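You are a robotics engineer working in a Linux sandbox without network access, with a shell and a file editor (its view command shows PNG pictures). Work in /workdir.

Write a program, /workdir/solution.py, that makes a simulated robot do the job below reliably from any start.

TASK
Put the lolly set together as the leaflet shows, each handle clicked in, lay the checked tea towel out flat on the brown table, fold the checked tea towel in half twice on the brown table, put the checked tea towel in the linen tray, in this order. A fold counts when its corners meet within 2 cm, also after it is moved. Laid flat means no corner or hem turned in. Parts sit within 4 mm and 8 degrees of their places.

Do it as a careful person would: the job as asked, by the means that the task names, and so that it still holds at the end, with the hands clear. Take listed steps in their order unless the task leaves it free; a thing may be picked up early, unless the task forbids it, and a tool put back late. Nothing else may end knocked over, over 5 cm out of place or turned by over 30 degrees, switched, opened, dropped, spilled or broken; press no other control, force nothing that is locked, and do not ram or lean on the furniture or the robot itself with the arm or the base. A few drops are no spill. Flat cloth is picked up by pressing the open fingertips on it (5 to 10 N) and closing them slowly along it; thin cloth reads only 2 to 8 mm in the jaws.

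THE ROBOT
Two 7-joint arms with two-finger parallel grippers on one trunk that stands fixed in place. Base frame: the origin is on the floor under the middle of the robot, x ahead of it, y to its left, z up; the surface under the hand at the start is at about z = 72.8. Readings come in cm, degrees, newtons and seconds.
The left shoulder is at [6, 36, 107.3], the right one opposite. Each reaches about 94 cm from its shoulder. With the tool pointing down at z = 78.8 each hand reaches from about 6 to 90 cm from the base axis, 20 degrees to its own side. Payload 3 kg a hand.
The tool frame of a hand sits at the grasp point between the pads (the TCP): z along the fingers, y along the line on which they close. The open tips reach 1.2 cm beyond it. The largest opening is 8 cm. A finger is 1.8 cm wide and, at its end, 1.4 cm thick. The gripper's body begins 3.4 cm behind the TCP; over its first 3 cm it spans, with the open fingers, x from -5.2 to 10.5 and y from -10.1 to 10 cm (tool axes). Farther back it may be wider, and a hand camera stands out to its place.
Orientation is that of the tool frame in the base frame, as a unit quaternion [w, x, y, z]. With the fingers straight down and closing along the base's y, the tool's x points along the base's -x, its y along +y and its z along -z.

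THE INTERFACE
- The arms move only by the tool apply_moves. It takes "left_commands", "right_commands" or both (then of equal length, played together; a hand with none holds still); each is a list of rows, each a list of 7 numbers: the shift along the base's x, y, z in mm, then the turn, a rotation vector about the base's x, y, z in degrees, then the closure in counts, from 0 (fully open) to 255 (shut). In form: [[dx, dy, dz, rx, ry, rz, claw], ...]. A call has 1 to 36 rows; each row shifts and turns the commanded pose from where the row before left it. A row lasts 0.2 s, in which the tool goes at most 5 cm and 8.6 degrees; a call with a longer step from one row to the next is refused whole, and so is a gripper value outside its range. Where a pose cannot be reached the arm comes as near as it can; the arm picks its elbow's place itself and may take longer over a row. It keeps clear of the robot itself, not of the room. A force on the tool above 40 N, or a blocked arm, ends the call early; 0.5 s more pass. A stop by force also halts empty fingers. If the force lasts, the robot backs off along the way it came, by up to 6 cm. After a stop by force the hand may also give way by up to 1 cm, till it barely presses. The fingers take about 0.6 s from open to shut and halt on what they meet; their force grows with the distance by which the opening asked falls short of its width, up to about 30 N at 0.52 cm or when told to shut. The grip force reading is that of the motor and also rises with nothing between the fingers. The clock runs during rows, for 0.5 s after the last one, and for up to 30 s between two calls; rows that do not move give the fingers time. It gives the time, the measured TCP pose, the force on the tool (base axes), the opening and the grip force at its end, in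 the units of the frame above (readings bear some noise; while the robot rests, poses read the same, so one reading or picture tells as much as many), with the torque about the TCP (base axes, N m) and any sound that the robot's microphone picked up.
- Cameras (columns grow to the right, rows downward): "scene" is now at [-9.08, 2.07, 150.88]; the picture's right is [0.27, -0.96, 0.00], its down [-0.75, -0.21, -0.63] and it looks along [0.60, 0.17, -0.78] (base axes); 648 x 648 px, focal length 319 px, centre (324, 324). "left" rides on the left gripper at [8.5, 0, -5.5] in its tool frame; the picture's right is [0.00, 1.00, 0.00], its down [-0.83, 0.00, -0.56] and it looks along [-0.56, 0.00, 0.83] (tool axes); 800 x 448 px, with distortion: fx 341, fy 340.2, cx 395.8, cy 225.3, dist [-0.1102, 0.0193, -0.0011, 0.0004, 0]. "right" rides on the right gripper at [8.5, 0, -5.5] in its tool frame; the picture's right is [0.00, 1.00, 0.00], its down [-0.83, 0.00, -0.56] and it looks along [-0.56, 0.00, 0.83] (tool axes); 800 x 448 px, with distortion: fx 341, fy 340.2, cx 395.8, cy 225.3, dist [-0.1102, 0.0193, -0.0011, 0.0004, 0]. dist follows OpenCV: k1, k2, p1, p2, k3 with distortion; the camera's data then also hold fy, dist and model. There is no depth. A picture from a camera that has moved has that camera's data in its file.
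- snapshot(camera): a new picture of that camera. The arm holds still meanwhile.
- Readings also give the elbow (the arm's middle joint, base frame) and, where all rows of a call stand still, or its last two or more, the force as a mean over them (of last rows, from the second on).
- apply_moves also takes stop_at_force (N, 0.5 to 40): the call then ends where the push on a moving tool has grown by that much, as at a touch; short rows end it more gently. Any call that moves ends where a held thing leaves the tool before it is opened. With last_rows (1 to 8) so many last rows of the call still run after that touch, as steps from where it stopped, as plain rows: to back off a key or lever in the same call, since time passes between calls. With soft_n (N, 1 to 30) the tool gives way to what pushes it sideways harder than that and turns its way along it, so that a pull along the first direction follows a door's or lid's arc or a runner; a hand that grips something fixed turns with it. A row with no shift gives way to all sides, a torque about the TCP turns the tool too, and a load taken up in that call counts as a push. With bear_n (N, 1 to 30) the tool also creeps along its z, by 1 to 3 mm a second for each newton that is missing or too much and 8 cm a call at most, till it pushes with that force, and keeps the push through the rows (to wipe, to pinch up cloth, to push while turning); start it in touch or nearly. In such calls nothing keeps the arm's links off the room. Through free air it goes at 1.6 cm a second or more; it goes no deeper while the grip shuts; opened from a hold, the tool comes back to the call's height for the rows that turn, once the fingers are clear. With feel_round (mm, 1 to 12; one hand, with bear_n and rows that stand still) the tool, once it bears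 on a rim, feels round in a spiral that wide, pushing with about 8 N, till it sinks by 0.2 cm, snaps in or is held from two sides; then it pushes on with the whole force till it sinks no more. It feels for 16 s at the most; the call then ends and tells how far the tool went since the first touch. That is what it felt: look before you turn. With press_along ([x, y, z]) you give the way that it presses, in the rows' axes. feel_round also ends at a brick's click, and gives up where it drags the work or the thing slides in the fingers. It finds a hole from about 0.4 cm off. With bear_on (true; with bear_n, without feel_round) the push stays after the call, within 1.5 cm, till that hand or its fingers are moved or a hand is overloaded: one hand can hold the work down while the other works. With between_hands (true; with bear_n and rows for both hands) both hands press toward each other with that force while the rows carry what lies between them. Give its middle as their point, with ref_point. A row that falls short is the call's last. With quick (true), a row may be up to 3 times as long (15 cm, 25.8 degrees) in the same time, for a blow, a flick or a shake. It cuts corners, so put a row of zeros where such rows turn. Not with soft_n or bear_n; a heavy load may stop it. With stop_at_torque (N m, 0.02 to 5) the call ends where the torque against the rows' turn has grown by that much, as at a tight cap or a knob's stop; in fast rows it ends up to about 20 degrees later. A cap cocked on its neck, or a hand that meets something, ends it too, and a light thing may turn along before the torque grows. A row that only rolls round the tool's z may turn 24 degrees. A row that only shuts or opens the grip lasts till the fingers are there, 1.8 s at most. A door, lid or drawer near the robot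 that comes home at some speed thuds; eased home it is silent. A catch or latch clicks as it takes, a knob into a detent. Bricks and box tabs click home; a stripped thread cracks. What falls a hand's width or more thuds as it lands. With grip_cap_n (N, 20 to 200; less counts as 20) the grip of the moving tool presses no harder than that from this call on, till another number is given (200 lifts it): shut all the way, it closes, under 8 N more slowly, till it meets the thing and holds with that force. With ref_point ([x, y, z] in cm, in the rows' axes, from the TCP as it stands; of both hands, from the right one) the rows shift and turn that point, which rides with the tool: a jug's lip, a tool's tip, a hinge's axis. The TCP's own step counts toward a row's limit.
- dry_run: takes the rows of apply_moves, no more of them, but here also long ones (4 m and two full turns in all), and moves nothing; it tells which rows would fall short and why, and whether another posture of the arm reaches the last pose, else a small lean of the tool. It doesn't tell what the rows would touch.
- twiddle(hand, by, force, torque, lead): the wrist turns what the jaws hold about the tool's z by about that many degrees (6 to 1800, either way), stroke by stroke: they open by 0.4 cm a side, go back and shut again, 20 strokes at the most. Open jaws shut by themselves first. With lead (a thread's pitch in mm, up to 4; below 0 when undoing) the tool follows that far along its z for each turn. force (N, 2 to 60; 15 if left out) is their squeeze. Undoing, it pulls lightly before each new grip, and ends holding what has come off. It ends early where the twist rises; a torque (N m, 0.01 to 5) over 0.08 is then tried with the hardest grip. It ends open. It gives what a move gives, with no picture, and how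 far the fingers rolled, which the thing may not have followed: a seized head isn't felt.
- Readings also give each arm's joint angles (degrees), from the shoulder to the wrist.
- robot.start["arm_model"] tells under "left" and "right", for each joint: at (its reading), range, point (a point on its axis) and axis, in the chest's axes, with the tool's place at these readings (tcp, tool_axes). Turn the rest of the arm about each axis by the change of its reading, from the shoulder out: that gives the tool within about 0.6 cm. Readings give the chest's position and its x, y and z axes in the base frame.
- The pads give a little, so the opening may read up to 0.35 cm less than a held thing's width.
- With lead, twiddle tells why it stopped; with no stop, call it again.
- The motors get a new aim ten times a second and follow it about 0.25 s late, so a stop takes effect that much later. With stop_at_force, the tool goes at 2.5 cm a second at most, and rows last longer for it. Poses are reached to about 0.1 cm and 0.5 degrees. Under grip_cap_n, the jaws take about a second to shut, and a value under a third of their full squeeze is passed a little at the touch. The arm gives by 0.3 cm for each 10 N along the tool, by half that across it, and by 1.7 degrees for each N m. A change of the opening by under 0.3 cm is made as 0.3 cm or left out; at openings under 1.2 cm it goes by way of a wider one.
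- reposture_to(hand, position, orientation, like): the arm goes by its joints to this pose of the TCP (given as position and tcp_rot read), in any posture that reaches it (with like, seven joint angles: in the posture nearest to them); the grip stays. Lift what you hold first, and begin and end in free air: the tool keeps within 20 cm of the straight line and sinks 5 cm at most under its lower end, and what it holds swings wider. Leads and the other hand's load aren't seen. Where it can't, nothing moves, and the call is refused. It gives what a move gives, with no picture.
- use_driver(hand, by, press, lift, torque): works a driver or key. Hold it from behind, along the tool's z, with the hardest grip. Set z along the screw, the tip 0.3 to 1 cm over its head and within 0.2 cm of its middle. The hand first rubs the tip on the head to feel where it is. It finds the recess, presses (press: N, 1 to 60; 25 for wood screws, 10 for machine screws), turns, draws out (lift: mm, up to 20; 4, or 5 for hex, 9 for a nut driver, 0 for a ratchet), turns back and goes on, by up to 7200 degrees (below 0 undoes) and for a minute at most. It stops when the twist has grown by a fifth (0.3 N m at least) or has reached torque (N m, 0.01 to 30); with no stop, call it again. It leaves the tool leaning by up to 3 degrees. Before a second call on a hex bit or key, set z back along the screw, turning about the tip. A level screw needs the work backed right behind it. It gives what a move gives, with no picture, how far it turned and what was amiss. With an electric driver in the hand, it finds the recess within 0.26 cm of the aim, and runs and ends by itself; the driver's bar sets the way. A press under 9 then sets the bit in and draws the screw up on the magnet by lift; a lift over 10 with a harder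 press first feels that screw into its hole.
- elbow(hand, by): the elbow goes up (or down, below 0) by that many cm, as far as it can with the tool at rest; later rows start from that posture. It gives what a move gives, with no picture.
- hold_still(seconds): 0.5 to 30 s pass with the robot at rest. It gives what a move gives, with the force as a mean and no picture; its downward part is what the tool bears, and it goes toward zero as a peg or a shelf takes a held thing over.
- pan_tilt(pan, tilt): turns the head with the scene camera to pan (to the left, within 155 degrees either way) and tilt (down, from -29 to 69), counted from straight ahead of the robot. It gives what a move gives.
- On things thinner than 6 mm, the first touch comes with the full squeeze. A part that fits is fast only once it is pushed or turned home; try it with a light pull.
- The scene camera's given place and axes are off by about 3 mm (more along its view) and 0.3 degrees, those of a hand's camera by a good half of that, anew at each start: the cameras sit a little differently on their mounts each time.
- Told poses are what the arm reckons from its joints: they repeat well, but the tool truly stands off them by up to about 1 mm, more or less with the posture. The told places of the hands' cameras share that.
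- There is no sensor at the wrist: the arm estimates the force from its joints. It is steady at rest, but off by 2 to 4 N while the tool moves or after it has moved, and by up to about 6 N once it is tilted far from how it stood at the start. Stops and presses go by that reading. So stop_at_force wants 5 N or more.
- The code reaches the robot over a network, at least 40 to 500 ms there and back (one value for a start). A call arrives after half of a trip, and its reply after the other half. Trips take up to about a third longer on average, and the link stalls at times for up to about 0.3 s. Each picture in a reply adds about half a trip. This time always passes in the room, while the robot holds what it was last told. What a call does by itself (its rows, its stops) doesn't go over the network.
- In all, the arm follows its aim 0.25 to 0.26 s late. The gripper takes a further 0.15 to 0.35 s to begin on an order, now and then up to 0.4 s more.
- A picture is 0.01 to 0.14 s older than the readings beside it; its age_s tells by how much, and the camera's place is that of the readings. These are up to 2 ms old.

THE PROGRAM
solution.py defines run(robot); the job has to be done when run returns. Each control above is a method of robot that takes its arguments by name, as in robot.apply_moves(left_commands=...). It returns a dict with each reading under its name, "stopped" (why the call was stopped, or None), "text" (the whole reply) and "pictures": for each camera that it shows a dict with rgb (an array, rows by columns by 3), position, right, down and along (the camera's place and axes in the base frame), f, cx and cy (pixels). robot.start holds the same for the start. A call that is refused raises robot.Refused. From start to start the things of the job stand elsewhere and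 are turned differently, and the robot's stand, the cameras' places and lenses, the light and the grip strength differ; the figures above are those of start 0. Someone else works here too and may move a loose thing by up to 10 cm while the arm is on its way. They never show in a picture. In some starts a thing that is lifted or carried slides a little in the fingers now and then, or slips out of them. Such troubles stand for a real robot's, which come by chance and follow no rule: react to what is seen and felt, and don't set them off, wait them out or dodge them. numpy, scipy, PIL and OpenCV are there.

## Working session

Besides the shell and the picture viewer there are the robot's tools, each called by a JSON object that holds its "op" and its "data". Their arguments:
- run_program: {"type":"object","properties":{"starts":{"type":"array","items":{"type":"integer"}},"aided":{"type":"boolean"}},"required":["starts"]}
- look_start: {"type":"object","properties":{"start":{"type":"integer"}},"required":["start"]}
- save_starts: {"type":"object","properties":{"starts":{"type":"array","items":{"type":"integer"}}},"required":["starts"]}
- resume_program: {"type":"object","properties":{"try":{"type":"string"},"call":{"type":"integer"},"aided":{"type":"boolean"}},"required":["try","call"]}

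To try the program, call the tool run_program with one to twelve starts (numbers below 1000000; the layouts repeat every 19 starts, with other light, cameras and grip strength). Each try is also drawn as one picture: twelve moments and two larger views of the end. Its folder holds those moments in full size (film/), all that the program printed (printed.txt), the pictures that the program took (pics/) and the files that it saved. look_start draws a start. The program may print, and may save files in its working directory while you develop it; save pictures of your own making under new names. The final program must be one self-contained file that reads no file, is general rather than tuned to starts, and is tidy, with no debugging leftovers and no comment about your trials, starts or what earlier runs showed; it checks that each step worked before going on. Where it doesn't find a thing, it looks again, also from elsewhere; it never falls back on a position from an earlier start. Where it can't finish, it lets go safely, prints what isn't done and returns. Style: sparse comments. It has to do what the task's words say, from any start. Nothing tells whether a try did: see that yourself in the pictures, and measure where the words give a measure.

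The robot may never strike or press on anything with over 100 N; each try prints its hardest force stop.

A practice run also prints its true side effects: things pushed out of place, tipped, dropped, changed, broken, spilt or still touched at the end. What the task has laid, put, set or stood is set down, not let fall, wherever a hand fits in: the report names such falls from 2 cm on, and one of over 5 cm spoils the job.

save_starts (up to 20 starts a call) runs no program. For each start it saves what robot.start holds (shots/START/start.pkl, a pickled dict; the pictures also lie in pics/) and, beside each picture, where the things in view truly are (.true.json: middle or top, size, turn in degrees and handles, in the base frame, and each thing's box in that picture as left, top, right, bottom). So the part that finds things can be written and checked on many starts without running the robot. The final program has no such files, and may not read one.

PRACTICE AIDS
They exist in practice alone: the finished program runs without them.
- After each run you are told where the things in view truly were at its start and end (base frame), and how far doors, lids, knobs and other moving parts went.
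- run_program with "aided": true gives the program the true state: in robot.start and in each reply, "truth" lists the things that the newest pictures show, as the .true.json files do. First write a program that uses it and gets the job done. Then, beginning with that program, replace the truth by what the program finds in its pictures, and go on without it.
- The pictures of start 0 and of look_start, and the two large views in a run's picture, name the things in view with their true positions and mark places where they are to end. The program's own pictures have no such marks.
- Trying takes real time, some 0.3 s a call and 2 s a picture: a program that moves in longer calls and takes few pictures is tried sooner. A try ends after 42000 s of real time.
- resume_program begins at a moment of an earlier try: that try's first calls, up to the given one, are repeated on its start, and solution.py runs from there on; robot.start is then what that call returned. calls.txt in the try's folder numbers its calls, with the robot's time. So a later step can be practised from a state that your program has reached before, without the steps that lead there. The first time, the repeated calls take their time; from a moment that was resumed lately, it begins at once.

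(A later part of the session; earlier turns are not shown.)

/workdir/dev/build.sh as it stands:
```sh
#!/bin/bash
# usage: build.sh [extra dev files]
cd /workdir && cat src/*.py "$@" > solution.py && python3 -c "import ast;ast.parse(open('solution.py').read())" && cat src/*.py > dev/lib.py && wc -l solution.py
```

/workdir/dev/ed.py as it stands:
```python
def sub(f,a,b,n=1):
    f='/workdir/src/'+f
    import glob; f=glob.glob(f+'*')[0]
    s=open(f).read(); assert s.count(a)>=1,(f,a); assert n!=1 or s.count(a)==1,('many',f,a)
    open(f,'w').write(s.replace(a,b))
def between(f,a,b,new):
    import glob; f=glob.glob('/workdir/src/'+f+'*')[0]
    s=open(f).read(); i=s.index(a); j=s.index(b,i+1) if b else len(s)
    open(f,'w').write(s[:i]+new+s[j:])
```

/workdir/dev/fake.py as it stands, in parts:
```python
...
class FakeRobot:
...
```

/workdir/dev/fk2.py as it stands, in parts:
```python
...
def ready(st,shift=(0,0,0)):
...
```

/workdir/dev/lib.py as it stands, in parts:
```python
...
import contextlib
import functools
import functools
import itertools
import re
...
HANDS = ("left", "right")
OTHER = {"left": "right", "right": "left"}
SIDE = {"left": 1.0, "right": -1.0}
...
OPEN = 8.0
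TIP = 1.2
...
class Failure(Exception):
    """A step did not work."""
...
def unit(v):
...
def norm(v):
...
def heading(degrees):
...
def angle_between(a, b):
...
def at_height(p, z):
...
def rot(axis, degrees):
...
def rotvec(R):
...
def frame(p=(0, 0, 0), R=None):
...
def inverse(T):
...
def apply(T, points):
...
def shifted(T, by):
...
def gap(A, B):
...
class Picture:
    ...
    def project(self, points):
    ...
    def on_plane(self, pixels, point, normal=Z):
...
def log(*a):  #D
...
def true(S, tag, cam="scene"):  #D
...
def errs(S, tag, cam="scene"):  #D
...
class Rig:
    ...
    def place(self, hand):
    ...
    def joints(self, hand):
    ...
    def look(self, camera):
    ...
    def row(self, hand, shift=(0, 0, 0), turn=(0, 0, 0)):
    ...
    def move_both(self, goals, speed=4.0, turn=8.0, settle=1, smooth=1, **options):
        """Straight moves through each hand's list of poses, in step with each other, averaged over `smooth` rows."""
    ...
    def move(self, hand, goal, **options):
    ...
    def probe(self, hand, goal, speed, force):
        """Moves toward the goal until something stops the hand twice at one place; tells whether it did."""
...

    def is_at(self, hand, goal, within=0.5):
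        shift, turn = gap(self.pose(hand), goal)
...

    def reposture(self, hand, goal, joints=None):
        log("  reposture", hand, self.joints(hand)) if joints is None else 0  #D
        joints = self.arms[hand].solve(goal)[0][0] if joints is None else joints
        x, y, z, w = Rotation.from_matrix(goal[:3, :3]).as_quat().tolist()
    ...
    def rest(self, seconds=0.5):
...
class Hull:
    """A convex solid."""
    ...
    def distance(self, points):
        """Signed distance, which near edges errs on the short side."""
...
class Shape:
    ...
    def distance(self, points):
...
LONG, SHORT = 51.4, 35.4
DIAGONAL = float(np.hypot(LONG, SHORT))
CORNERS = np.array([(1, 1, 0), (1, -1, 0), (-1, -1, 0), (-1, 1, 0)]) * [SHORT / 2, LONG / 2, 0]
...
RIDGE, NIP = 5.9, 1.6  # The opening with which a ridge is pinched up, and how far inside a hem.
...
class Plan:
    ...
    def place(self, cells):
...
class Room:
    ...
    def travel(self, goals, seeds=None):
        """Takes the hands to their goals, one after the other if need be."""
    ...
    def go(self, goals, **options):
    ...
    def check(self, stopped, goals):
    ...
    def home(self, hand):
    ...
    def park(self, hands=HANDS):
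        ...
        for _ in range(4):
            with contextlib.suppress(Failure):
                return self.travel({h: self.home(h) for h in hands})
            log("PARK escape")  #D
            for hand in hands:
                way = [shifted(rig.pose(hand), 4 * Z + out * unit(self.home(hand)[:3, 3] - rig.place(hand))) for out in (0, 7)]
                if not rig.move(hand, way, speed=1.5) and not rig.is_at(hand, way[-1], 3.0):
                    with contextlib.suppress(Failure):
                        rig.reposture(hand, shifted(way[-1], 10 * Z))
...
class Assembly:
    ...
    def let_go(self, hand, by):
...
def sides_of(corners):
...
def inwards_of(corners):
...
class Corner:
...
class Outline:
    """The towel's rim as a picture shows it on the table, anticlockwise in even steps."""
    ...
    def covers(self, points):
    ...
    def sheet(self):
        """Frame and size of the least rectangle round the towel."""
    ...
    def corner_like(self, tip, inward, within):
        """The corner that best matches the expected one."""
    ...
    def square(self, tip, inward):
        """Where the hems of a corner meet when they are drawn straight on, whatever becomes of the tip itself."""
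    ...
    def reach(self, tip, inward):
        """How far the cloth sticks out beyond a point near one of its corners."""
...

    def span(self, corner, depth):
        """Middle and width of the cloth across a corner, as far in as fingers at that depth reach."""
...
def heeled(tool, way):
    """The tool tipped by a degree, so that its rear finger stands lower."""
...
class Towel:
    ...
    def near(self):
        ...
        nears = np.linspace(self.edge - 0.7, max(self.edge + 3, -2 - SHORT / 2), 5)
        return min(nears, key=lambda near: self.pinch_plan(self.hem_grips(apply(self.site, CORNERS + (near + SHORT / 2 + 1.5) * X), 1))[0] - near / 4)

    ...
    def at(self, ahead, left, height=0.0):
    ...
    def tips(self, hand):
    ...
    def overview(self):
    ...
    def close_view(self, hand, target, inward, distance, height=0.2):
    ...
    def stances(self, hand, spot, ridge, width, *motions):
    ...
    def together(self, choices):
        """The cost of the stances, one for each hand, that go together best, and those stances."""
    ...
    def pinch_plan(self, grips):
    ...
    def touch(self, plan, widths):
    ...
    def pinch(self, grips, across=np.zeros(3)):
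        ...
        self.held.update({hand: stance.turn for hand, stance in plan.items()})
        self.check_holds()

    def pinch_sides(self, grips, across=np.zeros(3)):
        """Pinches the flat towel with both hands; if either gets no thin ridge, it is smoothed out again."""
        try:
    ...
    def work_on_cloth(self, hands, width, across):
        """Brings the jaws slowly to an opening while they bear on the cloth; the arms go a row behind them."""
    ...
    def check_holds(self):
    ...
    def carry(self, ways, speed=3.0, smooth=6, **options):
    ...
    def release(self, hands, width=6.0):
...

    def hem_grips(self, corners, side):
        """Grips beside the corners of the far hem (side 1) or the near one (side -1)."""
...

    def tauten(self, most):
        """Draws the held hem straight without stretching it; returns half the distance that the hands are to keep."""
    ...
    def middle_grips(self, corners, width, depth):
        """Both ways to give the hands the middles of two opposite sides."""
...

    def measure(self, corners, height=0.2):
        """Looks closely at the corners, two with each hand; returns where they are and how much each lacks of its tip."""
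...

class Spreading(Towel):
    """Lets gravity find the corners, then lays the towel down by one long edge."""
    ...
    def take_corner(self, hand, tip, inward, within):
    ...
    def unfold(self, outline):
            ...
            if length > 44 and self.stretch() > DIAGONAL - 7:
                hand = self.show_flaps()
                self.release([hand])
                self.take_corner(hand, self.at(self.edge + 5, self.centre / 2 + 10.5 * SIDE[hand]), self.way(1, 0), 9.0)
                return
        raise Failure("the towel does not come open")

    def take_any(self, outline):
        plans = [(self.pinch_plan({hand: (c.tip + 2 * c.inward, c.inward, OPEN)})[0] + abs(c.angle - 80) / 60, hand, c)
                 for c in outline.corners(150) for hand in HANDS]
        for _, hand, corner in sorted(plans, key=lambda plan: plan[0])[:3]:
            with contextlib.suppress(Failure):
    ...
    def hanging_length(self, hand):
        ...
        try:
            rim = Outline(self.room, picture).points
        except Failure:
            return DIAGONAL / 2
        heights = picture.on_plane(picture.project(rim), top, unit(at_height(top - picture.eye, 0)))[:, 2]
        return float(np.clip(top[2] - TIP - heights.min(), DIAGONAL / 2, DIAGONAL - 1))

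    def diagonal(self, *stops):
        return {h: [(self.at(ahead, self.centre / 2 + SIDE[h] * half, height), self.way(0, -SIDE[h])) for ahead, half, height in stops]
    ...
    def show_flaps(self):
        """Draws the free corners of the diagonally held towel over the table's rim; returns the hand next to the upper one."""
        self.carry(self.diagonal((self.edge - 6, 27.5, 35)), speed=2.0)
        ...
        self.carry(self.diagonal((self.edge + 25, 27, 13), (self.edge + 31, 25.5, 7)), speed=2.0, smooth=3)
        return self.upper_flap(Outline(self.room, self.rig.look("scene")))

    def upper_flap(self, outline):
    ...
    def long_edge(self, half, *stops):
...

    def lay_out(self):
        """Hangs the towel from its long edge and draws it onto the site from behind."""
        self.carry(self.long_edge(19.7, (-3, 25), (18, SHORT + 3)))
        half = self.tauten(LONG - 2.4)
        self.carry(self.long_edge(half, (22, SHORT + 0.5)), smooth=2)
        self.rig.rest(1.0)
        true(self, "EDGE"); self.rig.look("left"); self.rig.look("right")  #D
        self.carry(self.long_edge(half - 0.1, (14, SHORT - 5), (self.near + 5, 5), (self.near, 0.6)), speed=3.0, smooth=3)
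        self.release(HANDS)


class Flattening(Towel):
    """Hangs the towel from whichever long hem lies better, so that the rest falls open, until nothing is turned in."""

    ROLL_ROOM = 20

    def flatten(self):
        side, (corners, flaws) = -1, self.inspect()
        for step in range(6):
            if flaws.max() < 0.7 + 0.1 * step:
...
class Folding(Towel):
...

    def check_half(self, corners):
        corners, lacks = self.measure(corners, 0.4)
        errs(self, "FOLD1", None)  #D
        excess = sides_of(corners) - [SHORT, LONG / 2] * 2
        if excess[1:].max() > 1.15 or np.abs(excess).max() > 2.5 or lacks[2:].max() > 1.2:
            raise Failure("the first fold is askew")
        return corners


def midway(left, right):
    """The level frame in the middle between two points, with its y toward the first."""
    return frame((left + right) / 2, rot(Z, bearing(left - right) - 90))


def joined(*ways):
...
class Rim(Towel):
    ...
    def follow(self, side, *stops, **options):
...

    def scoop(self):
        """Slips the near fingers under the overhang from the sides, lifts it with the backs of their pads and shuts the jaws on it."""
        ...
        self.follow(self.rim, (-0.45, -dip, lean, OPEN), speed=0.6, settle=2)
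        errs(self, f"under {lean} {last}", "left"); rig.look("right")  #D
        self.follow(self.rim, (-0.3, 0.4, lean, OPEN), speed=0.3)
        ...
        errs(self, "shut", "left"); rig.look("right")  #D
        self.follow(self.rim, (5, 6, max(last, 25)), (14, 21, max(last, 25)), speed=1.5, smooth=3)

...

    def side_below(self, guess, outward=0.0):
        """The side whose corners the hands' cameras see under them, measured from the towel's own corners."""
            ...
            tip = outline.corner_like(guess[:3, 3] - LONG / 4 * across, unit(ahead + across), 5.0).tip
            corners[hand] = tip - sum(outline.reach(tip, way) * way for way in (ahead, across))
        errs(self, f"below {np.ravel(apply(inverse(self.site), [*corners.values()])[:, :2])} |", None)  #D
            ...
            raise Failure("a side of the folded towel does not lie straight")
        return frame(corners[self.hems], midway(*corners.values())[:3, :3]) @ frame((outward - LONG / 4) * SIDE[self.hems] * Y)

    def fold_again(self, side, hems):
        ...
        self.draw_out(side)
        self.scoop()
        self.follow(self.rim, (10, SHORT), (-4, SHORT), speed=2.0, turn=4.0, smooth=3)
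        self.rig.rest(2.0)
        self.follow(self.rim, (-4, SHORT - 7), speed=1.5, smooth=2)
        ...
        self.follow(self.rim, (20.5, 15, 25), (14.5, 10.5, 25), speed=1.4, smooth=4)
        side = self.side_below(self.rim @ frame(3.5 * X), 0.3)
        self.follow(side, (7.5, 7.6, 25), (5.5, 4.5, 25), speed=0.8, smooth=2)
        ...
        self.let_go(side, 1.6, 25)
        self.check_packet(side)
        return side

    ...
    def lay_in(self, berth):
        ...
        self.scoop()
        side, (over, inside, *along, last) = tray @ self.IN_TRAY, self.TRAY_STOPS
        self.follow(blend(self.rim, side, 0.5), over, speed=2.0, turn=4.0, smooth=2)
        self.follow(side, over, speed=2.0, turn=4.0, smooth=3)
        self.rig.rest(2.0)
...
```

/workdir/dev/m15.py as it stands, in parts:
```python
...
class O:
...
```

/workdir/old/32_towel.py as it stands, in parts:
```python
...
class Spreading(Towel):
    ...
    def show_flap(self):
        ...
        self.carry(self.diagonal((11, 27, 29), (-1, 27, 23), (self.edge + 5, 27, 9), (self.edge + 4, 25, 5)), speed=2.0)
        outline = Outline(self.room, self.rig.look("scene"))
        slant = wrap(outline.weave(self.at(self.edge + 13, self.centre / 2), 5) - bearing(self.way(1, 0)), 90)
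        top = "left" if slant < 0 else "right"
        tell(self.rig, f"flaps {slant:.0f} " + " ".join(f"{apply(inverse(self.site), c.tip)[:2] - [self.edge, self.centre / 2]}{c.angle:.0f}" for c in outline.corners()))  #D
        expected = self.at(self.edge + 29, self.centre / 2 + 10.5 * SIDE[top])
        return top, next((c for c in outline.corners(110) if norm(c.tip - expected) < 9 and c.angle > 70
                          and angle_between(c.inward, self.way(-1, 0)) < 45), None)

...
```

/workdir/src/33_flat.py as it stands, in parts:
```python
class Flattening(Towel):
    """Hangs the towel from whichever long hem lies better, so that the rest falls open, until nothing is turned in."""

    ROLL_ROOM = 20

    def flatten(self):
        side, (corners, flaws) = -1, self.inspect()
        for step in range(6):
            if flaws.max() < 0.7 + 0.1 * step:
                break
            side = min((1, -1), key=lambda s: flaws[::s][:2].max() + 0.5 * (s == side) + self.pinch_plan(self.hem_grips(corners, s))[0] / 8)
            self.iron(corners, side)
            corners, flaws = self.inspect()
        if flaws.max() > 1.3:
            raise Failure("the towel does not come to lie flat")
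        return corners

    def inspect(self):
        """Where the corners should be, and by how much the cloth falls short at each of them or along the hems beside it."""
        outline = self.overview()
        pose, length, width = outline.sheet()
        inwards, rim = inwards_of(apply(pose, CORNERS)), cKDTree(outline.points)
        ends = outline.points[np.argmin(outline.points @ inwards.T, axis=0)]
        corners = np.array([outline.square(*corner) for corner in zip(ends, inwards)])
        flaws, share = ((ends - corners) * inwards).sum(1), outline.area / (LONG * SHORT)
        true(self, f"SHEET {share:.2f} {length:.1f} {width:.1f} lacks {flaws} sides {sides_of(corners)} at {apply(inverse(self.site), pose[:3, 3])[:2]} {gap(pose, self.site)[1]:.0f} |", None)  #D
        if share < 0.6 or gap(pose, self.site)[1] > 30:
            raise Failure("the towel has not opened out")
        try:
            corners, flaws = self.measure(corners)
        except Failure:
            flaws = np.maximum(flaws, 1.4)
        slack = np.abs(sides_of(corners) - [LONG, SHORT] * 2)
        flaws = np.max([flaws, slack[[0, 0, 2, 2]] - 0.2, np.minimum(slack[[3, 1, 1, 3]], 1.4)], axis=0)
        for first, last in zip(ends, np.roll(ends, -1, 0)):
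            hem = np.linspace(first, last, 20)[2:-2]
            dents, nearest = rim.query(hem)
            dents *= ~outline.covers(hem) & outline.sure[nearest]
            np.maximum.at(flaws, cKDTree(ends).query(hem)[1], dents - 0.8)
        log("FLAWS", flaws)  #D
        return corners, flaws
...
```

View /workdir/dev/a.png

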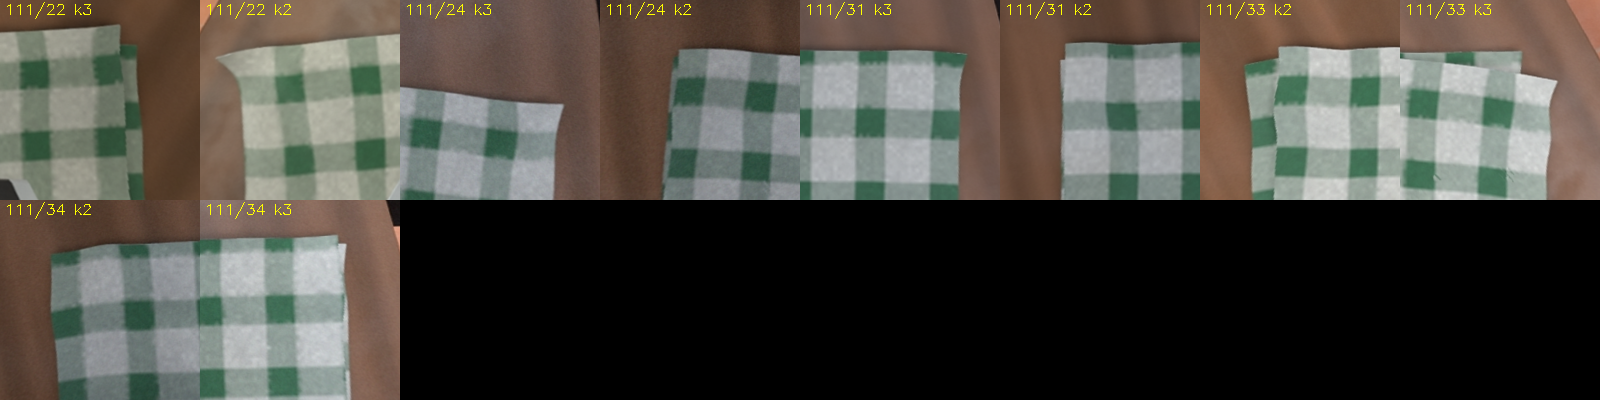

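```bash
cd /workdir/dev && cp -r ../src ../old/src_113 && cat > e.py <<'E'
from ed import *
sub('30','''    def span(self, corner, depth):''','''    def bound(self, tip, *ways):
        """The corner of the right angle, its sides running the given ways, that just takes in the cloth near a tip."""
        return tip - sum(self.reach(tip, way) * way for way in ways)

    def span(self, corner, depth):''')
between('32','    def measure(self, corners','class Spreading','''    def close_ups(self, corners, height=0.2):
        """Looks closely at the corners, two with each hand; returns for each its outline and where its hems meet."""
        self.room.park()
        grips = min(self.middle_grips(corners, 6.0, 0.0), key=lambda g: self.pinch_plan(g)[0])
        found, outlines, inwards = corners.copy(), [None] * 4, inwards_of(corners)
        for hand, (middle, line, _) in grips.items():
            self.room.park([OTHER[hand]])
            outline = self.close_view(hand, middle, line, 0.55 * norm(corners[0] - corners[1]), height)
            for k in np.argsort(norm(corners - middle))[:2]:
                outlines[k], found[k] = outline, outline.square(outline.corner_like(corners[k], inwards[k], 6.0).tip, inwards[k])
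        true(self, f"measured {' '.join('%.1f,%.1f' % tuple(p[:2]) for p in apply(inverse(self.site), found))} sides {sides_of(found)} lacks {np.array([-o.reach(*c) for o, *c in zip(outlines, found, inwards)])} |")  #D
        return outlines, found


''')
between('34','    def check_half','def midway','''    def check_half(self, corners):
        """Where the corners do not meet, the folded towel is longer or wider than a half."""
        outlines, corners = self.close_ups(corners, 0.4)
        ways = unit(np.roll(corners, -1, 0) - corners)
        bounds = np.array([o.bound(corners[k], ways[k], -ways[k - 1]) for k, o in enumerate(outlines)])
        lacks = [-outlines[k].reach(bounds[k], unit(ways[k] - ways[k - 1])) for k in (2, 3)]
        excess = (sides_of(bounds) - [SHORT, LONG / 2] * 2)[1:]
        errs(self, f"FOLD1 {excess} {np.array(lacks)} |", None)  #D
        if (excess > [0.75, 1.1, 0.75]).any() or excess.min() < -1.5 or max(lacks) > 1.3:
            raise Failure("the first fold is askew")
        return corners


''')
sub('35','''            corners[hand] = tip - sum(outline.reach(tip, way) * way for way in (ahead, across))''','''            corners[hand] = outline.bound(tip, ahead, across)''')
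sub('35','def side_below(self, guess, outward=0.0):','def side_below(self, guess):')
sub('35','frame((outward - LONG / 4) * SIDE[self.hems] * Y)','frame(-LONG / 4 * SIDE[self.hems] * Y)')
between('35','        side = self.side_below(self.rim @ frame(3.5 * X), 0.3)','        self.check_packet(side)\n        return side','''        side = self.side_below(self.rim @ frame(3.5 * X))
        self.follow(side, (6.8, 7.6, 25), (4.6, 4.5, 25), speed=0.8, smooth=2)
        side, slide = self.side_below(side), 0.0
        for _ in range(3):
            # The upper half may drag the lower one along.
            aim, before = side @ frame((0.4 * slide - 0.6) * X), side
            self.follow(aim, (self.BITE + 0.5, 3.0, 25), (self.BITE, 1.6, 25), speed=0.8, smooth=2)
            side = self.side_below(side)
            slide = (inverse(before) @ side)[0, 3]
            if (inverse(aim) @ side)[0, 3] > 0.2:
                break
        self.let_go(aim, 1.6, 25)
''')
sub('35','''        self.check_holds()
        self.room.check(stopped, tools[-1])
''','''        self.check_holds()
        self.room.check(stopped, {})
        self.room.go({hand: tool for hand, tool in tools[-1].items() if not self.rig.is_at(hand, tool)})
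''')
sub('32','''        try:
            rim = Outline(self.room, picture).points
        except Failure:
            return DIAGONAL / 2
        heights = picture.on_plane(picture.project(rim), top, unit(at_height(top - picture.eye, 0)))[:, 2]
        return float(np.clip(top[2] - TIP - heights.min(), DIAGONAL / 2, DIAGONAL - 1))
''','''        with contextlib.suppress(Failure):
            outline = Outline(self.room, picture)
            if outline.area > 60:
                heights = picture.on_plane(picture.project(outline.points), top, unit(at_height(top - picture.eye, 0)))[:, 2]
                return float(np.clip(top[2] - TIP - heights.min(), DIAGONAL / 2, DIAGONAL - 1))
        return DIAGONAL / 2
''')
E
python3 e.py; cd ..; grep -B3 -A14 "did not get to its goal" runs/111_start24/log.txt | cut -c1-200 | head -5; grep -n "row\b\|rows\|short" runs/111_start24/log.txt runs/111_start34/log.txt | cut -c1-330 | tail -6; sed -n 20,40p dev/y6.py; cut -c1-250 runs/112*/log.txt | head -40
```

```text
chest position: [0.01, -0.03, 107.3]
chest axes: [[1.0, 0.0, -0.0001], [0.0, 1.0, 0.0], [0.0001, 0.0, 1.0]]
head pan, tilt: [1.5, 49.9]
[489 1164s 2125r] TROUBLE a hand did not get to its goal 11.0,-24.7,0.1 -24.6,-26.3,-0.7 -25.2,-26.7,0.0 10.5,-25.2,0.3 0.51 tcp
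[493 1172s 2133r] TRAY 12.5,-25.0,0.1 -23.0,-25.0,-0.7 -23.7,-25.3,0.0 12.0,-25.4,0.3 03:0.7(-0.5,-0.4,0.2) 12:1.0(-0.6,-0.3,0.7) [7.99, 7.99]
runs/111_start24/log.txt:302:    stopped = self.send(rows, **options)
runs/111_start24/log.txt:304:    self.state = self.robot.apply_moves(**{h + "_commands": r for h, r in rows.items()}, **options)
runs/111_start24/log.txt:336:    stopped = self.send(rows, **options)
runs/111_start24/log.txt:338:    self.state = self.robot.apply_moves(**{h + "_commands": r for h, r in rows.items()}, **options)
runs/111_start34/log.txt:194:[385 944s 1338r]    SPIKE stopped in row 13 (right hand): the force on the tool passed its limit at 44 N (
runs/111_start34/log.txt:207:[444 1121s 1978r]    SPIKE stopped in row 5 (left hand): the force on the tool passed its limit at 40 N (th
            r=dry(rig,[R.abreast(room.rim,*s) for s in stops])
            pickle.dump((name,lean,{k:v for k,v in r.items() if k!="pictures"}),open("dry.pkl","ab"))
```

```bash
cd /workdir; grep -B26 "did not get to its goal" runs/111_start24/log.txt | grep -v "force\|torque\|chest\|rot:" | cut -c1-260 | tail -16; ls runs/112*; cat runs/112*/printed.txt | cut -c1-220 | head -40; tail -22 dev/y6.py | head -3 >/dev/null; sed -n 18,30p dev/y6.py | cut -c1-200
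```

```text
[477 1133s 2057r] below [-12.08   8.37 -17.92 -16.41] | 17.3,-24.5,0.1 -17.3,-16.2,0.1 -17.7,-16.5,0.6 16.8,-24.8,0.3 03:0.7(-0.5,-0.3,0.2) 12:0.7(-0.5,-0.3,0.5) [0.0, 0.0]
[485 1154s 2117r] at rim 12.5,-25.0,0.1 -23.0,-25.0,-0.7 -23.7,-25.3,0.0 12.0,-25.4,0.3 03:0.7(-0.5,-0.4,0.2) 12:1.0(-0.6,-0.3,0.7) [0.0, 0.0]
[488 1164s 2124r] clock: 1163.5
left_position: [39.88, 10.85, 77.01]
left_gripper_width: 7.99
left_joint angles: [29.4, 20.6, 8.3, 147.2, -141.0, 30.9, 74.4]
left_elbow: [21.81, 25.78, 133.99]
right_position: [34.12, -19.58, 77.74]
right_gripper_width: 7.99
right_joint angles: [-60.8, -56.3, 124.9, 173.0, -5.7, -32.5, 5.8]
right_elbow: [-2.17, -7.48, 120.88]
right hand out of reach, approached as far as the arm can: row 3 (row 3: the arm would meet the robot's body; short by 0.5 cm and 0.0 degrees)
left joints allow a turn about the tool's z of: [330.0, -50.0]
right joints allow a turn about the tool's z of: [0.0, -220.0]
head pan, tilt: [1.5, 49.9]
[489 1164s 2125r] TROUBLE a hand did not get to its goal 11.0,-24.7,0.1 -24.6,-26.3,-0.7 -25.2,-26.7,0.0 10.5,-25.2,0.3 0.51 tcp
calls.txt
dry.pkl
film
film.png
log.txt
pics
printed.txt
room0.pkl
solution.py
            last = next((angle for angle in (lean, lean - 6) if R.clears_plate(-0.3, 0.4, angle)), 15)
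            stops=(10,22,lean,OPEN),(4,8,lean,OPEN),(-0.45,3,lean,OPEN,15.5),(-0.45,-dip,lean,OPEN,15.5),(-0.45,-dip,lean,OPEN),(-0.3,.4,lean,OPEN),(-0.3,.4,last,0),(5,6,max(last,25)),(14,21,max(last,
            r=dry(rig,[R.abreast(room.rim,*s) for s in stops])
            pickle.dump((name,lean,{k:v for k,v in r.items() if k!="pictures"}),open("dry.pkl","ab"))
```

```bash
cd /workdir; python3 - <<'E'
import pickle
f=open('runs/112_start3/dry.pkl','rb'); R={}
try:
    while 1:
        n,l,r=pickle.load(f); R.setdefault(n,[]).append((l,r['text']))
except EOFError: pass
print(len(R))
for n,v in R.items():
    if any('every row is in reach' not in t for l,t in v): print(n,[(l,'ok' if 'every row is in reach' in t and 'short' not in t else t[:150]) for l,t in v])
print(v[0][1])
E
grep -h "travel\|reposture\|elbow" runs/111_start24/log.txt | tail -5 | cut -c1-200;  grep -B26 "did not get to its goal" runs/111_start34/log.txt | grep "position\|joint an\|reach" | cut -c1-260 | tail -6; sed -n '/^class Arm/,$p' src/00_core.py | grep -n "def \|\"\"\"" 
```

```text
37
106_start17 [(40, 'left hand would fall short: row 10, 11, 12, 13 (row 10: joint 5, 6 at its end (1 is at the shoulder); short by 8.7 cm and 23.0 degrees; another postur'), (35, 'left hand would fall short: row 17, 18 (row 17: joint 6 at its end (1 is at the shoulder); short by 3.3 cm and 0.0 degrees; another posture of the arm'), (30, 'left hand would fall short: row 17, 18 (row 17: joint 6 at its end (1 is at the shoulder); short by 3.4 cm and 0.0 degrees; another posture of the arm'), (26, 'ok'), (22, 'ok')]
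106_start29 [(40, 'ok'), (35, "left hand would fall short: row 19 (row 19: the arm can't take that pose from this posture; short by 3.1 cm and 5.0 degrees; another posture of the ar"), (30, 'ok'), (26, 'ok'), (22, 'ok')]
every row is in reach
left_elbow: [21.81, 25.78, 133.99]
right_elbow: [-2.17, -7.48, 120.88]
[574 1416s 3531r]   elbow left [-5.06 -8.02  1.5 ] [-3.08 -4.63  0.52] [0.09 0.2 ]
    return self.travel({h: self.home(h) for h in hands})
  File "solution.py", line 1151, in travel
left_position: [46.62, 3.15, 95.44]
left_joint angles: [-18.0, 1.1, 53.8, 144.0, -52.2, 14.2, -18.8]
right_position: [41.9, -17.42, 95.62]
right_joint angles: [28.3, -18.5, -1.3, 162.3, -54.3, 22.8, -1.8]
chest position: [0.02, 0.02, 107.31]
2:    """Kinematics of one arm, for choosing poses and postures that it reaches with ease."""
4:    def __init__(self, start, hand):
16:    def forward(self, joints):
27:    def tool_at(self, joints):
31:    def balls(self, joints):
32:        """Centres of balls of ARM_RADIUS that cover the arm down to the wrist."""
39:    def housings(self, joints):
40:        """Centres of further balls, for what sticks out sideways at the shoulder and the elbow."""
44:    def span(self, points):
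47:    def roll_room(self, joints):
50:    def path(self, first, last, start, goal, shares):
51:        """Poses from `start` to `goal` while the joints turn evenly from `first` to `last`."""
56:    def solve(self, poses, seed=None, rounds=40):
57:        """Joint angles for each pose and their distance from the limits (below 0: out of reach)."""
89:def read_pose(reply, hand):
```

```bash
cd /workdir/dev && cat > e.py <<'E'
from ed import *
sub('00','import functools\nimport functools\n','import functools\n')
sub('05','''    def is_at(self, hand, goal''','''    def in_reach(self, stops):
        """Whether the arms, from their present postures, can go through the given pairs of poses."""
        ways = {hand: [self.pose(hand)] + [stop[hand] for stop in stops] for hand in HANDS}
        rows = {h + "_commands": [self.row(h, b[:3, 3] - a[:3, 3], rotvec(b[:3, :3] @ a[:3, :3].T)) for a, b in zip(way, way[1:])]
                for h, way in ways.items()}
        return "fall short" not in self.robot.dry_run(**rows)["text"]

    def is_at(self, hand, goal''')
between('35','    def scoop(self)','        errs(self, f"under','''    def scoop(self, side, *stops):
        """Slips the near fingers under the overhang from the sides, lifts it with the backs of their pads and shuts the jaws on it.

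        The tools lean as far as they can if the arms are to get to the given stops afterwards.
        """
        room, rig = self.room, self.rig
        room.park()
        for hand in HANDS:
            rig.reposture(hand, room.home(hand))
        rig.asked.update(left=OPEN, right=OPEN)
        # Leaning high up takes the wrists round their straight posture.
        room.travel(self.abreast(self.rim, 12, 25, 10))
        for lean, dip in [s for s in SCOOPS[:-1] if self.clears_plate(-0.45, -s[1], s[0], OPEN, 15.5)] + [SCOOPS[-1]]:
            *approach, beside, under = way = [(10, 22, lean, OPEN), (4, 8, lean, OPEN), (-0.45, 3, lean, OPEN, 15.5),
                                              (-0.45, -dip, lean, OPEN, 15.5), (-0.45, -dip, lean, OPEN)]
            lift = (5, 6, max(lean, 25)), (14, 21, max(lean, 25))
            if rig.in_reach([self.abreast(self.rim, *s) for s in (*way, *lift)] + [self.abreast(side, *s) for s in stops]):
                break
            log("   dry", lean)  #D
        last = next((angle for angle in (lean, lean - 6) if self.clears_plate(-0.3, 0.4, angle)), 15)
        self.follow(self.rim, *approach, speed=1.5, turn=4.0)
        self.follow(self.rim, beside, speed=0.6, settle=2)
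        self.follow(self.rim, under, speed=0.6, settle=2)
''')
sub('35','''self.follow(self.rim, (5, 6, max(last, 25)), (14, 21, max(last, 25)), speed=1.5, smooth=3)''','''self.follow(self.rim, *lift, speed=1.5, smooth=3)''')
sub('35','''        self.scoop()
        self.follow(self.rim, (10, SHORT)''','''        self.scoop(self.rim, (10, SHORT), (-4, SHORT), (-4, SHORT - 7), (27.5, 15.3, 20), (7, 1.6, 25), (3, 1.6, 25, 4), (4, 12, 10, 4))
        self.follow(self.rim, (10, SHORT)''')
sub('35','''        self.scoop()
        side, (over, inside, *along, last) = tray @ self.IN_TRAY, self.TRAY_STOPS
''','''        side, (over, inside, *along, last) = tray @ self.IN_TRAY, self.TRAY_STOPS
        self.scoop(side, *self.TRAY_STOPS, (0, 1.9, 22, 4), (1, 12, 10, 4))
''')
sub('05','''        log("  reposture", hand, self.joints(hand)) if joints is None else 0  #D
''','')
sub('32','''                hand = self.show_flaps()
                self.release([hand])
                self.take_corner(hand, self.at(self.edge + 5, self.centre / 2 + 10.5 * SIDE[hand]), self.way(1, 0), 9.0)
                return
''','''                hand, corner = self.show_flaps()
                self.release([hand])
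                return self.take_corner(hand, corner.tip, corner.inward, 7.0)
''')
sub('32','''        plans = [(self.pinch_plan({hand: (c.tip + 2 * c.inward, c.inward, OPEN)})[0] + abs(c.angle - 80) / 60, hand, c)
                 for c in outline.corners(150) for hand in HANDS]
''','''        """An open towel is taken crosswise at a near corner, so that it comes down again with its far hem in front."""
        plans = [(self.pinch_plan({hand: (c.tip + 2 * c.inward, c.inward, OPEN)})[0] + abs(c.angle - 80) / 60
                  - 3 * (outline.area > 0.7 * LONG * SHORT and c.inward @ self.way(1, SIDE[hand]) > 0.7), hand, c)
                 for c in outline.corners(150) for hand in HANDS]
''')
sub('32','''returns the hand next to the upper one."""''','''returns the hand next to the upper one, and that corner."""''')
sub('32','''        return self.upper_flap(Outline(self.room, self.rig.look("scene")))
''','''        outline = Outline(self.room, self.rig.look("scene"))
        upper = self.upper_flap(outline)
        for hand in (upper, OTHER[upper]):
            with contextlib.suppress(Failure):
                return hand, outline.corner_like(self.at(self.edge + 5, self.centre / 2 + 12 * SIDE[hand]), self.way(1, 0), 14.0)
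        raise Failure("the towel shows no free corner")
''')
between('32','    def lay_out(self)',None,'''    def lay_out(self):
        """Hangs the towel from its long edge, strips its back over the table's rim and draws it onto the site from behind."""
        self.carry(self.long_edge(19.7, (-3, 25), (self.edge + 4, SHORT + 3)))
        half = self.tauten(LONG - 2.4)
        with contextlib.suppress(Failure):
            self.carry(self.long_edge(half, (self.edge - 3, SHORT + 2)), speed=2.0, smooth=3, settle=6)
            true(self, "STRIP")  #D
            self.carry(self.long_edge(half, (self.edge - 3, 22), (self.edge + 14, 10), (self.edge + SHORT, 9)), speed=2.5, smooth=3)
            true(self, "STRIPPED")  #D
        if len(self.held) < 2:
            raise Failure("the towel has slipped out of a hand")
        self.carry(self.long_edge(half, (18, 24), (22, SHORT + 0.5)), smooth=3)
        self.rig.rest(1.0)
        true(self, "EDGE")  #D
        self.carry(self.long_edge(half - 0.1, (14, SHORT - 5), (self.near + 5, 5), (self.near, 0.6)), speed=3.0, smooth=3)
        self.release(HANDS)


''')
open('../src/33_flat.py','w').write('''class Flattening(Towel):
    """Draws the towel over the table's rim, which opens what is tucked under its near side, and wipes open what lies on top."""

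    ROLL_ROOM = 20

    def flatten(self):
        corners, lacks, slack = self.inspect()
        for step, cure in enumerate((self.iron, self.brush, self.iron, self.brush)):
            if max(lacks.max(), slack) < 0.7 + 0.1 * step:
                break
            if step == 2 and (lacks[:2].max() > 1.2 or sides_of(corners)[1::2].max() < SHORT - 1.2):
                break
            if cure(corners, lacks):
                corners, lacks, slack = self.inspect()
        if max(lacks.max(), slack) > 1.1:
            raise Failure("the towel does not come to lie flat")
        return corners

    def inspect(self):
        """Where the corners should be, by how much the cloth falls short at each of them, and how slack or dented the hems are."""
        outline = self.overview()
        pose, length, width = outline.sheet()
        box, rim = apply(pose, np.sign(CORNERS) * [width / 2, length / 2, 0]), cKDTree(outline.points)
        inwards, share = inwards_of(box), outline.area / (LONG * SHORT)
        ends = outline.points[np.argmin(outline.points @ inwards.T, axis=0)]
        corners = np.array([outline.square(*corner) for corner in zip(ends, inwards)])
        lacks, slack = ((ends - box) * inwards).sum(1) - 1.2, np.inf
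        true(self, f"SHEET {share:.2f} {length:.1f} {width:.1f} lacks {lacks} sides {sides_of(corners)} at {apply(inverse(self.site), pose[:3, 3])[:2]} {gap(pose, self.site)[1]:.0f} |", None)  #D
        if share < 0.6 or gap(pose, self.site)[1] > 30:
            raise Failure("the towel has not opened out")
        with contextlib.suppress(Failure):
            outlines, corners = self.close_ups(corners)
            lacks = np.maximum(lacks, [-o.reach(*corner) for o, *corner in zip(outlines, corners, inwards)])
            slack = np.abs(sides_of(corners) - [LONG, SHORT] * 2).max() - 0.1
        hems = np.linspace(ends, np.roll(ends, -1, 0), 20)[2:-2]
        dents, nearest = rim.query(hems)
        slack = max(slack, np.max(dents * (~outline.covers(hems) & outline.sure[nearest])) - 0.8)
        log("FLAWS", lacks, slack)  #D
        return corners, lacks, slack

    def hem(self, half, *stops):
        return {h: [(self.at(ahead, SIDE[h] * half, height), self.way(-1, 0)) for ahead, height in stops] for h in HANDS}

    def iron(self, corners, lacks):
        """Hangs the towel from two ridges in its far hem, draws it onto the site and spreads the ridges out again."""
        rig, across, end = self.rig, self.way(0, -1), self.near + SHORT - NIP
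        grips = self.hem_grips(corners, np.clip(1.9 * (lacks - 0.8), 0, 1.9))
        log("IRON", 1)  #D
        if not self.pinch_sides(grips, unit(grips["right"][0] - grips["left"][0])):
            return True
        self.carry(self.hem(self.apart / 2 - 0.2, (0, 16), (self.edge + 6, 33), (self.edge - 3, 36)), speed=2.5, smooth=4, settle=5)
        half = self.tauten(LONG - 2 * RIDGE + 1.4)
        true(self, f"HUNG")  #D
        self.carry(joined(self.hem(half, (self.edge - 3, 22), (self.edge + 14, 10), (end - 0.8, 5)), self.hem(half - 0.8, (end - 0.8, 1.3))),
                   speed=2.2, smooth=3)
        choices = {h: self.stances(h, self.at(end, SIDE[h] * half), self.way(-1, 0), 0.0, frame(-3.5 * SIDE[h] * across)) for h in HANDS}
        _, plan = self.together({h: [s for s in choices[h] if s.turn == self.held[h]] for h in HANDS})
        if not plan:
            log("NO TOUCHDOWN")  #D
            self.release(HANDS)
            return True
        rig.move_both({h: shifted(heeled(s.tool, SIDE[h] * across), 0.9 * Z) for h, s in plan.items()}, speed=1.0, turn=5.0)
        for hand in HANDS:
            rig.probe(hand, shifted(rig.pose(hand), -1.5 * Z), 0.16, 6)
        true(self, f"DOWN {np.array([rig.place(h)[2] - s.tool[2, 3] for h, s in plan.items()])} {[round(angle_between(s.tool[:3, 2], -Z)) for s in plan.values()]}")  #D
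        self.held.clear()
        self.work_on_cloth(HANDS, RIDGE + 1, across)
        self.lift_off()
        return True

    def presses(self, hand, spot, *motions):
        """Stances for pressing the shut fingers on a spot."""
        found = [stance for turn in (0, 45, 90, 135) for stance in self.stances(hand, spot, heading(turn), 0.0, *motions)[:3]]
        return sorted(found, key=lambda stance: stance.cost)

    def brush(self, corners, lacks):
        """Pins the towel with one hand and runs the other's fingertips lightly out over each blunt corner; tells whether it did."""
        rig, cloth, done = self.rig, Hull([*(corners - 9 * Z), *(corners + 9 * Z)]), False
        for corner, inward, lack in itertools.compress(zip(corners, inwards_of(corners), lacks), lacks > 0.8):
            start, stroke, options = corner + (2 * lack + 4) * inward, -(2 * lack + 5) * inward, []
            wipes = {hand: self.presses(hand, start, frame(stroke)) for hand in HANDS}
            for turn, length, hand in itertools.product((0, 20, -20, 40, -40), (22, 28), HANDS):
                spot = start + length * rot(Z, turn) @ inward
                if cloth.distance(spot) < -2 and all(option[0] > 1 + abs(turn) / 20 for option in options):
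                    cost, plan = self.together({hand: wipes[hand], OTHER[hand]: self.presses(OTHER[hand], spot)})
                    options.append((cost + abs(turn) / 20, plan, hand))
            _, plan, hand = min(options, key=lambda option: option[0], default=[None] * 3)
            log("WIPE" if plan else "NO WIPE", hand, apply(inverse(self.site), corner)[:2])  #D
            with contextlib.suppress(Failure):
                self.touch(plan, [0.0, 0.0])
                rig.move(OTHER[hand], shifted(rig.pose(OTHER[hand]), -0.25 * Z), settle=2)
                tool = shifted(rig.pose(hand), 0.08 * Z)
                rig.move(hand, [tool, tool, shifted(tool, stroke)], speed=0.7)
                self.lift_off()
                done = True
        return done


''')
between('32','    def hem_grips','    def tauten','''    def hem_grips(self, corners, insets=(0, 0)):
        """Grips beside the corners of the far hem."""
        axes = midway(*corners[:2])[:3, :3]
        return {h: (end - axes @ [NIP, SIDE[h] * (RIDGE / 2 + 1.35 + inset), 0], -axes[:, 0], RIDGE)
                for h, end, inset in zip(HANDS, corners, insets)}

''')
sub('32','(near + SHORT / 2 + 1.5) * X), 1))','(near + SHORT / 2 + 1.5) * X)))')
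E
python3 e.py && ./build.sh && cat fk2.py | head -70; cat m25.py par.sh
```

```text
2898 solution.py
from fake import *
lib.LOGFILE[0]=open('/dev/null','w')
lib.tell=lib.true=lib.errs=lambda *a:None; lib.PAR={}
class O:
    def __init__(s,*a): pass
    def corner_like(s,tip,inward,w): return Corner(tip,inward,90)
    def span(s,c,d): return c.tip+d*c.inward,5
    def square(s,t,i): return t
    def reach(s,t,i): return 0
lib.Outline=O
def pr(s,h,g,*a): s.move(h,g); return False
Rig.probe=pr
lib.locate_tray=lambda room:room.park()
def take(s,hand,part,grasp,joints):
    s.room.travel({hand:backed(s.pick_pose(part,grasp),10)},{hand:joints}); s.rig.move(hand,s.pick_pose(part,grasp)); s.room.carried[hand]=part.shape,inverse(part.pose)@s.rig.pose(hand)
Assembly.take=take
def ready(st,shift=(0,0,0)):
    room=fake_room(st); room.loose=[]; rig=room.rig; rig.robot.floor={h:.2 for h in HANDS}
    for t in [room.table]+room.things(): t.pose=shifted(t.pose,np.array(shift,float))
    A=Assembly(room); room.seated={k:Thing(s,A.seat(k)) for k,(s,_) in enumerate(SEATS)}
    for _ in range(3):
        if not A.make_room(): break
        room.park()
    room.tray=Thing(TRAY_WALLS,room.tray.pose); room.rim=room.rim_site(); room.heap=np.zeros((0,3))
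    return room
def real(run):
    d=load_room(run).d; r=FakeRobot(0); r.start.update(d['start']); r.arms={h:Arm(r.start,h) for h in HANDS}
    r.q={h:np.array(r.start[h+'_joint angles']) for h in HANDS}; r.T={h:read_pose(r.start,h) for h in HANDS}
    rig=Rig(r); rig.mounts=d['mounts']; room=load_room(run,rig); room.park(); r.floor={h:.2 for h in HANDS}
    room.tray=Thing(TRAY_WALLS,room.tray.pose); room.rim=room.rim_site(); room.heap=np.zeros((0,3)); return room
from fk2 import *
out=[]
def lg(*a):
    t=' '.join(map(str,a))
    if a[0]=='pinch': out.append(str(a[-2]))
    elif 'escape' in t or 'NO TOUCH' in t or 'MISSED' in t: out.append(t.strip()[:1])
lib.log=lg
lib.true=lambda S,t,*a: out.append(t.split('] ')[1]) if t.startswith('DOWN') else None
for st in map(int,sys.argv[1:]):
    room=ready(st,eval(os.environ.get('SH','(0,0,0)'))); S=Flattening(room); out.clear(); t0=time.time()
    c=apply(S.site,CORNERS+(S.near+SHORT/2)*X+.2*Z)
    for side in (1,-1):
      try:
        out.append('| %.1f'%S.pinch_plan(S.hem_grips(c,side))[0]); S.iron(c,side); room.park()
      except Failure as e: out.append(str(e)); S.held.clear()
    print(st,round(S.near-S.edge,1),round(gap(S.site,room.rim)[1]),*out,flush=True)
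#!/bin/bash
export OMP_NUM_THREADS=1; cd /workdir/dev
timeout 550 python3 $1 0 1 2 3 4 5 6 7 8 9 > /tmp/o1 2>&1 &
timeout 550 python3 $1 10 11 12 13 14 15 16 17 18 > /tmp/o2 2>&1; wait; cat /tmp/o1 /tmp/o2 | cut -c1-260
```

```bash
cd /workdir/dev && cat m15.py; cat >> fk2.py <<'E'
FakeRobot.dry_run=lambda s,**k:dict(text='every row is in reach')
O.bound=lambda s,t,*w:t
E
cat > m26.py <<'E'
from fk2 import *
out=[]
def lg(*a):
    t=' '.join(map(str,a))
    if a[0]=='pinch': out.append(str([l for l,_ in a[-2]]))
    elif 'escape' in t or 'NO ' in t or 'MISSED' in t or 'WIPE' in t: out.append(t.strip()[:4])
lib.log=lg
lib.true=lambda S,t,*a: out.append(t.split('] ')[1]) if t.startswith('DOWN') else out.append(t[-3:]) if t.startswith('STRIP') else None
for st in map(int,sys.argv[1:]):
    room=ready(st,eval(os.environ.get('SH','(0,0,0)'))); S=Spreading(room); F=Flattening(room); out.clear(); t0=time.time()
    c=apply(S.site,CORNERS+(S.near+SHORT/2)*X+.2*Z); I=inwards_of(c)
    o=O(); o.area=LONG*SHORT; o.corners=lambda b:[Corner(*x,90) for x in zip(c,I)]
    def cross():
        h=S.take_any(o); out.append(h[0]+str(norm(c-S.tips(h)).argmin())); S.release([h])
    def lay():
        S.take_corner('left',c[3],I[3],7); S.take_corner('right',c[2],I[2],7); S.lay_out()
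    for f in (cross,lay,lambda:F.iron(c,np.zeros(4)),lambda:F.brush(c,np.ones(4)*1.4)):
      try: out.append('|'); f(); room.park()
      except Failure as e: out.append(str(e)); S.held.clear(); room.park()
    print(st,round(S.near-S.edge,1),*out,round(time.time()-t0),flush=True)
E
./par.sh m26.py
```

```text
from fake import *
lib.LOGFILE[0]=open('/dev/null','w')
lib.tell=lib.true=lib.errs=lambda *a:None; lib.PAR={}
class O:
    def __init__(s,*a): pass
    def corner_like(s,tip,inward,w): return Corner(tip,inward,90)
    def span(s,c,d): return c.tip+d*c.inward,5
    def square(s,t,i): return t
    def reach(s,t,i): return 0
lib.Outline=O
def pr(s,h,g,*a): s.move(h,g); return False
Rig.probe=pr; Rim.check_packet=lambda *a:None
lib.locate_tray=lambda room:room.park()
def take(s,hand,part,grasp,joints):
    s.room.travel({hand:backed(s.pick_pose(part,grasp),10)},{hand:joints}); s.rig.move(hand,s.pick_pose(part,grasp)); s.room.carried[hand]=part.shape,inverse(part.pose)@s.rig.pose(hand)
Assembly.take=take
for st in map(int,sys.argv[1:]):
    t0=time.time()
    room=fake_room(st); room.loose=[]; rig=room.rig; rig.robot.floor={h:.2 for h in HANDS}; out=[]
    A=Assembly(room); room.seated={k:Thing(s,A.seat(k)) for k,(s,_) in enumerate(SEATS)}
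    for _ in range(3):
        if not A.make_room(): break
        out.append('M'); room.park()
    room.tray=Thing(TRAY_WALLS,room.tray.pose); home=room.tray.pose; room.rim=room.rim_site()
    S=Folding(room); R=Rim(room); out.append(f'rim{room.rim[:2,3].round()} free {Thing(LANE,room.rim).distance(room.stand.skin).min():.0f},{Thing(LANE,room.rim).distance(room.block.skin).min():.0f},{Thing(SHEET,S.site).distance(room.stand.skin).min():.0f}')
    lib.log=lambda *a: setattr(lib,'LAST',a) or out.append(' '.join(str(np.round(x,1) if not isinstance(x,(str,list)) else x) for x in a)) if a[0] in('berth','PARK escape') or a[0]=='fold options' and min(a[1],default=9e9)>1e9 else None
    pinch=S.pinch; carry=S.carry; follow=R.follow
    rb=lambda:room.room_between({x:rig.joints(x) for x in HANDS})
    ln=lambda:'/'.join(f'{angle_between(rig.pose(h)[:3,2],-Z):.0f}' for h in HANDS)
    def p2(g,*a):
        pinch(g,*a); out.append(f'P{ln()}<{rb():.0f}>')
    def c2(*a,**k):
        carry(*a,**k); out.append((ln() if ln()!='0/0' else '')+(f'<{rb():.0f}>' if rb()<4 else '.'))
    def f2(*a,**k):
        follow(*a,**k); c=min(clearance(room.solids(h,rig.pose(h)),room.obstacles(room.tray)) for h in HANDS)
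        if c<2.5 or rb()<2: out.append(f'!{a[-1][:2]}{c:.1f}<{rb():.0f}>')
    S.pinch=p2; S.carry=c2; R.follow=f2
    try:
        R.room.rim=room.rim_site(); c,_=Spreading(room).measure(apply(S.site,CORNERS))
        side,hm=S.near_end(S.check_half(S.fold_once(c))); out.append(f'slide{np.round(gap(side,room.rim))}'); side=R.fold_again(side,hm); R.draw_out(side); b=R.berth(); room.park(); slide_tray(room,b@frame(R=rot(Z,90)))
        R.lay_in(b); room.park(); slide_tray(room,home)
    except Failure as e:
        import traceback; out.append('FAIL '+str(e)[:20]+str([f.name for f in traceback.extract_tb(e.__traceback__)][1:])+str([rig.place(h).round() for h in HANDS]))
    print(st,' '.join(out),round(time.time()-t0),flush=True)
0 0.2 | [0] l2 | [35] [0] RIP PED | [1, 1] [0, 0] | WIPE WIPE WIPE WIPE 12
1 3.8 | [0] l2 | [0] [0] RIP PED | [1, 1] [0, 0] | WIPE WIPE WIPE WIPE 11
2 3.0 | [0] l2 | [12] [12] RIP PED | [1, 1] [0, 0] | WIPE WIPE WIPE WIPE 10
3 3.8 | [0] l2 | [24] [0] RIP PED | [1, 1] [0, 0] | WIPE WIPE WIPE WIPE 10
4 4.3 | [0] l2 | [0] [12] RIP PED | [1, 1] [0, 0] | WIPE WIPE WIPE WIPE 10
5 3.8 | [0] l2 | [0] [24] RIP PED | [1, 1] [0, 0] | WIPE WIPE WIPE WIPE 10
6 3.8 | [0] l2 | [35] [0] RIP PED | [1, 12] [0, 12] | WIPE WIPE WIPE WIPE 12
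7 3.3 | [0] r3 | [0] [12] RIP PED | [12, 1] [12, 0] | WIPE WIPE WIPE WIPE 9
8 3.0 | [0] l2 | [12] [12] RIP PED | [1, 1] [0, 0] | WIPE WIPE WIPE WIPE 10
9 3.0 | [0] l2 | [24] [35] RIP PED | [1, 1] [0, 0] | WIPE WIPE WIPE WIPE 10
10 2.1 | [0] l2 | [35] [0] RIP PED | [1, 24] [0, 35] | WIPE WIPE WIPE WIPE 11
11 1.1 | [0] l2 | [35] [0] RIP PED | the hands cannot get at the towel | WIPE WIPE WIPE WIPE 12
12 0.2 | [0] r3 | [0] [12] RIP PED | [12, 1] [12, 0] | WIPE WIPE WIPE WIPE 10
13 3.0 | [0] l2 | [12] [0] RIP PED | [1, 12] [0, 24] | WIPE WIPE WIPE WIPE 10
14 2.1 | [0] r3 | [0] [24] RIP PED | [12, 1] [12, 0] | WIPE WIPE WIPE WIPE 10
15 4.8 | [0] l2 | [0] [0] RIP PED | [12, 1] [12, 0] | WIPE WIPE WIPE WIPE 9
16 4.8 | [0] l2 | [0] [0] RIP PED | [1, 1] [0, 12] | WIPE WIPE WIPE WIPE 10
17 3.0 | [0] l2 | [0] [0] RIP PED | [1, 12] [0, 12] | WIPE WIPE WIPE WIPE 10
18 3.8 | [12] r1 | [24] [12] RIP PED | [12, 1] [12, 0] | WIPE WIPE WIPE WIPE 10
```

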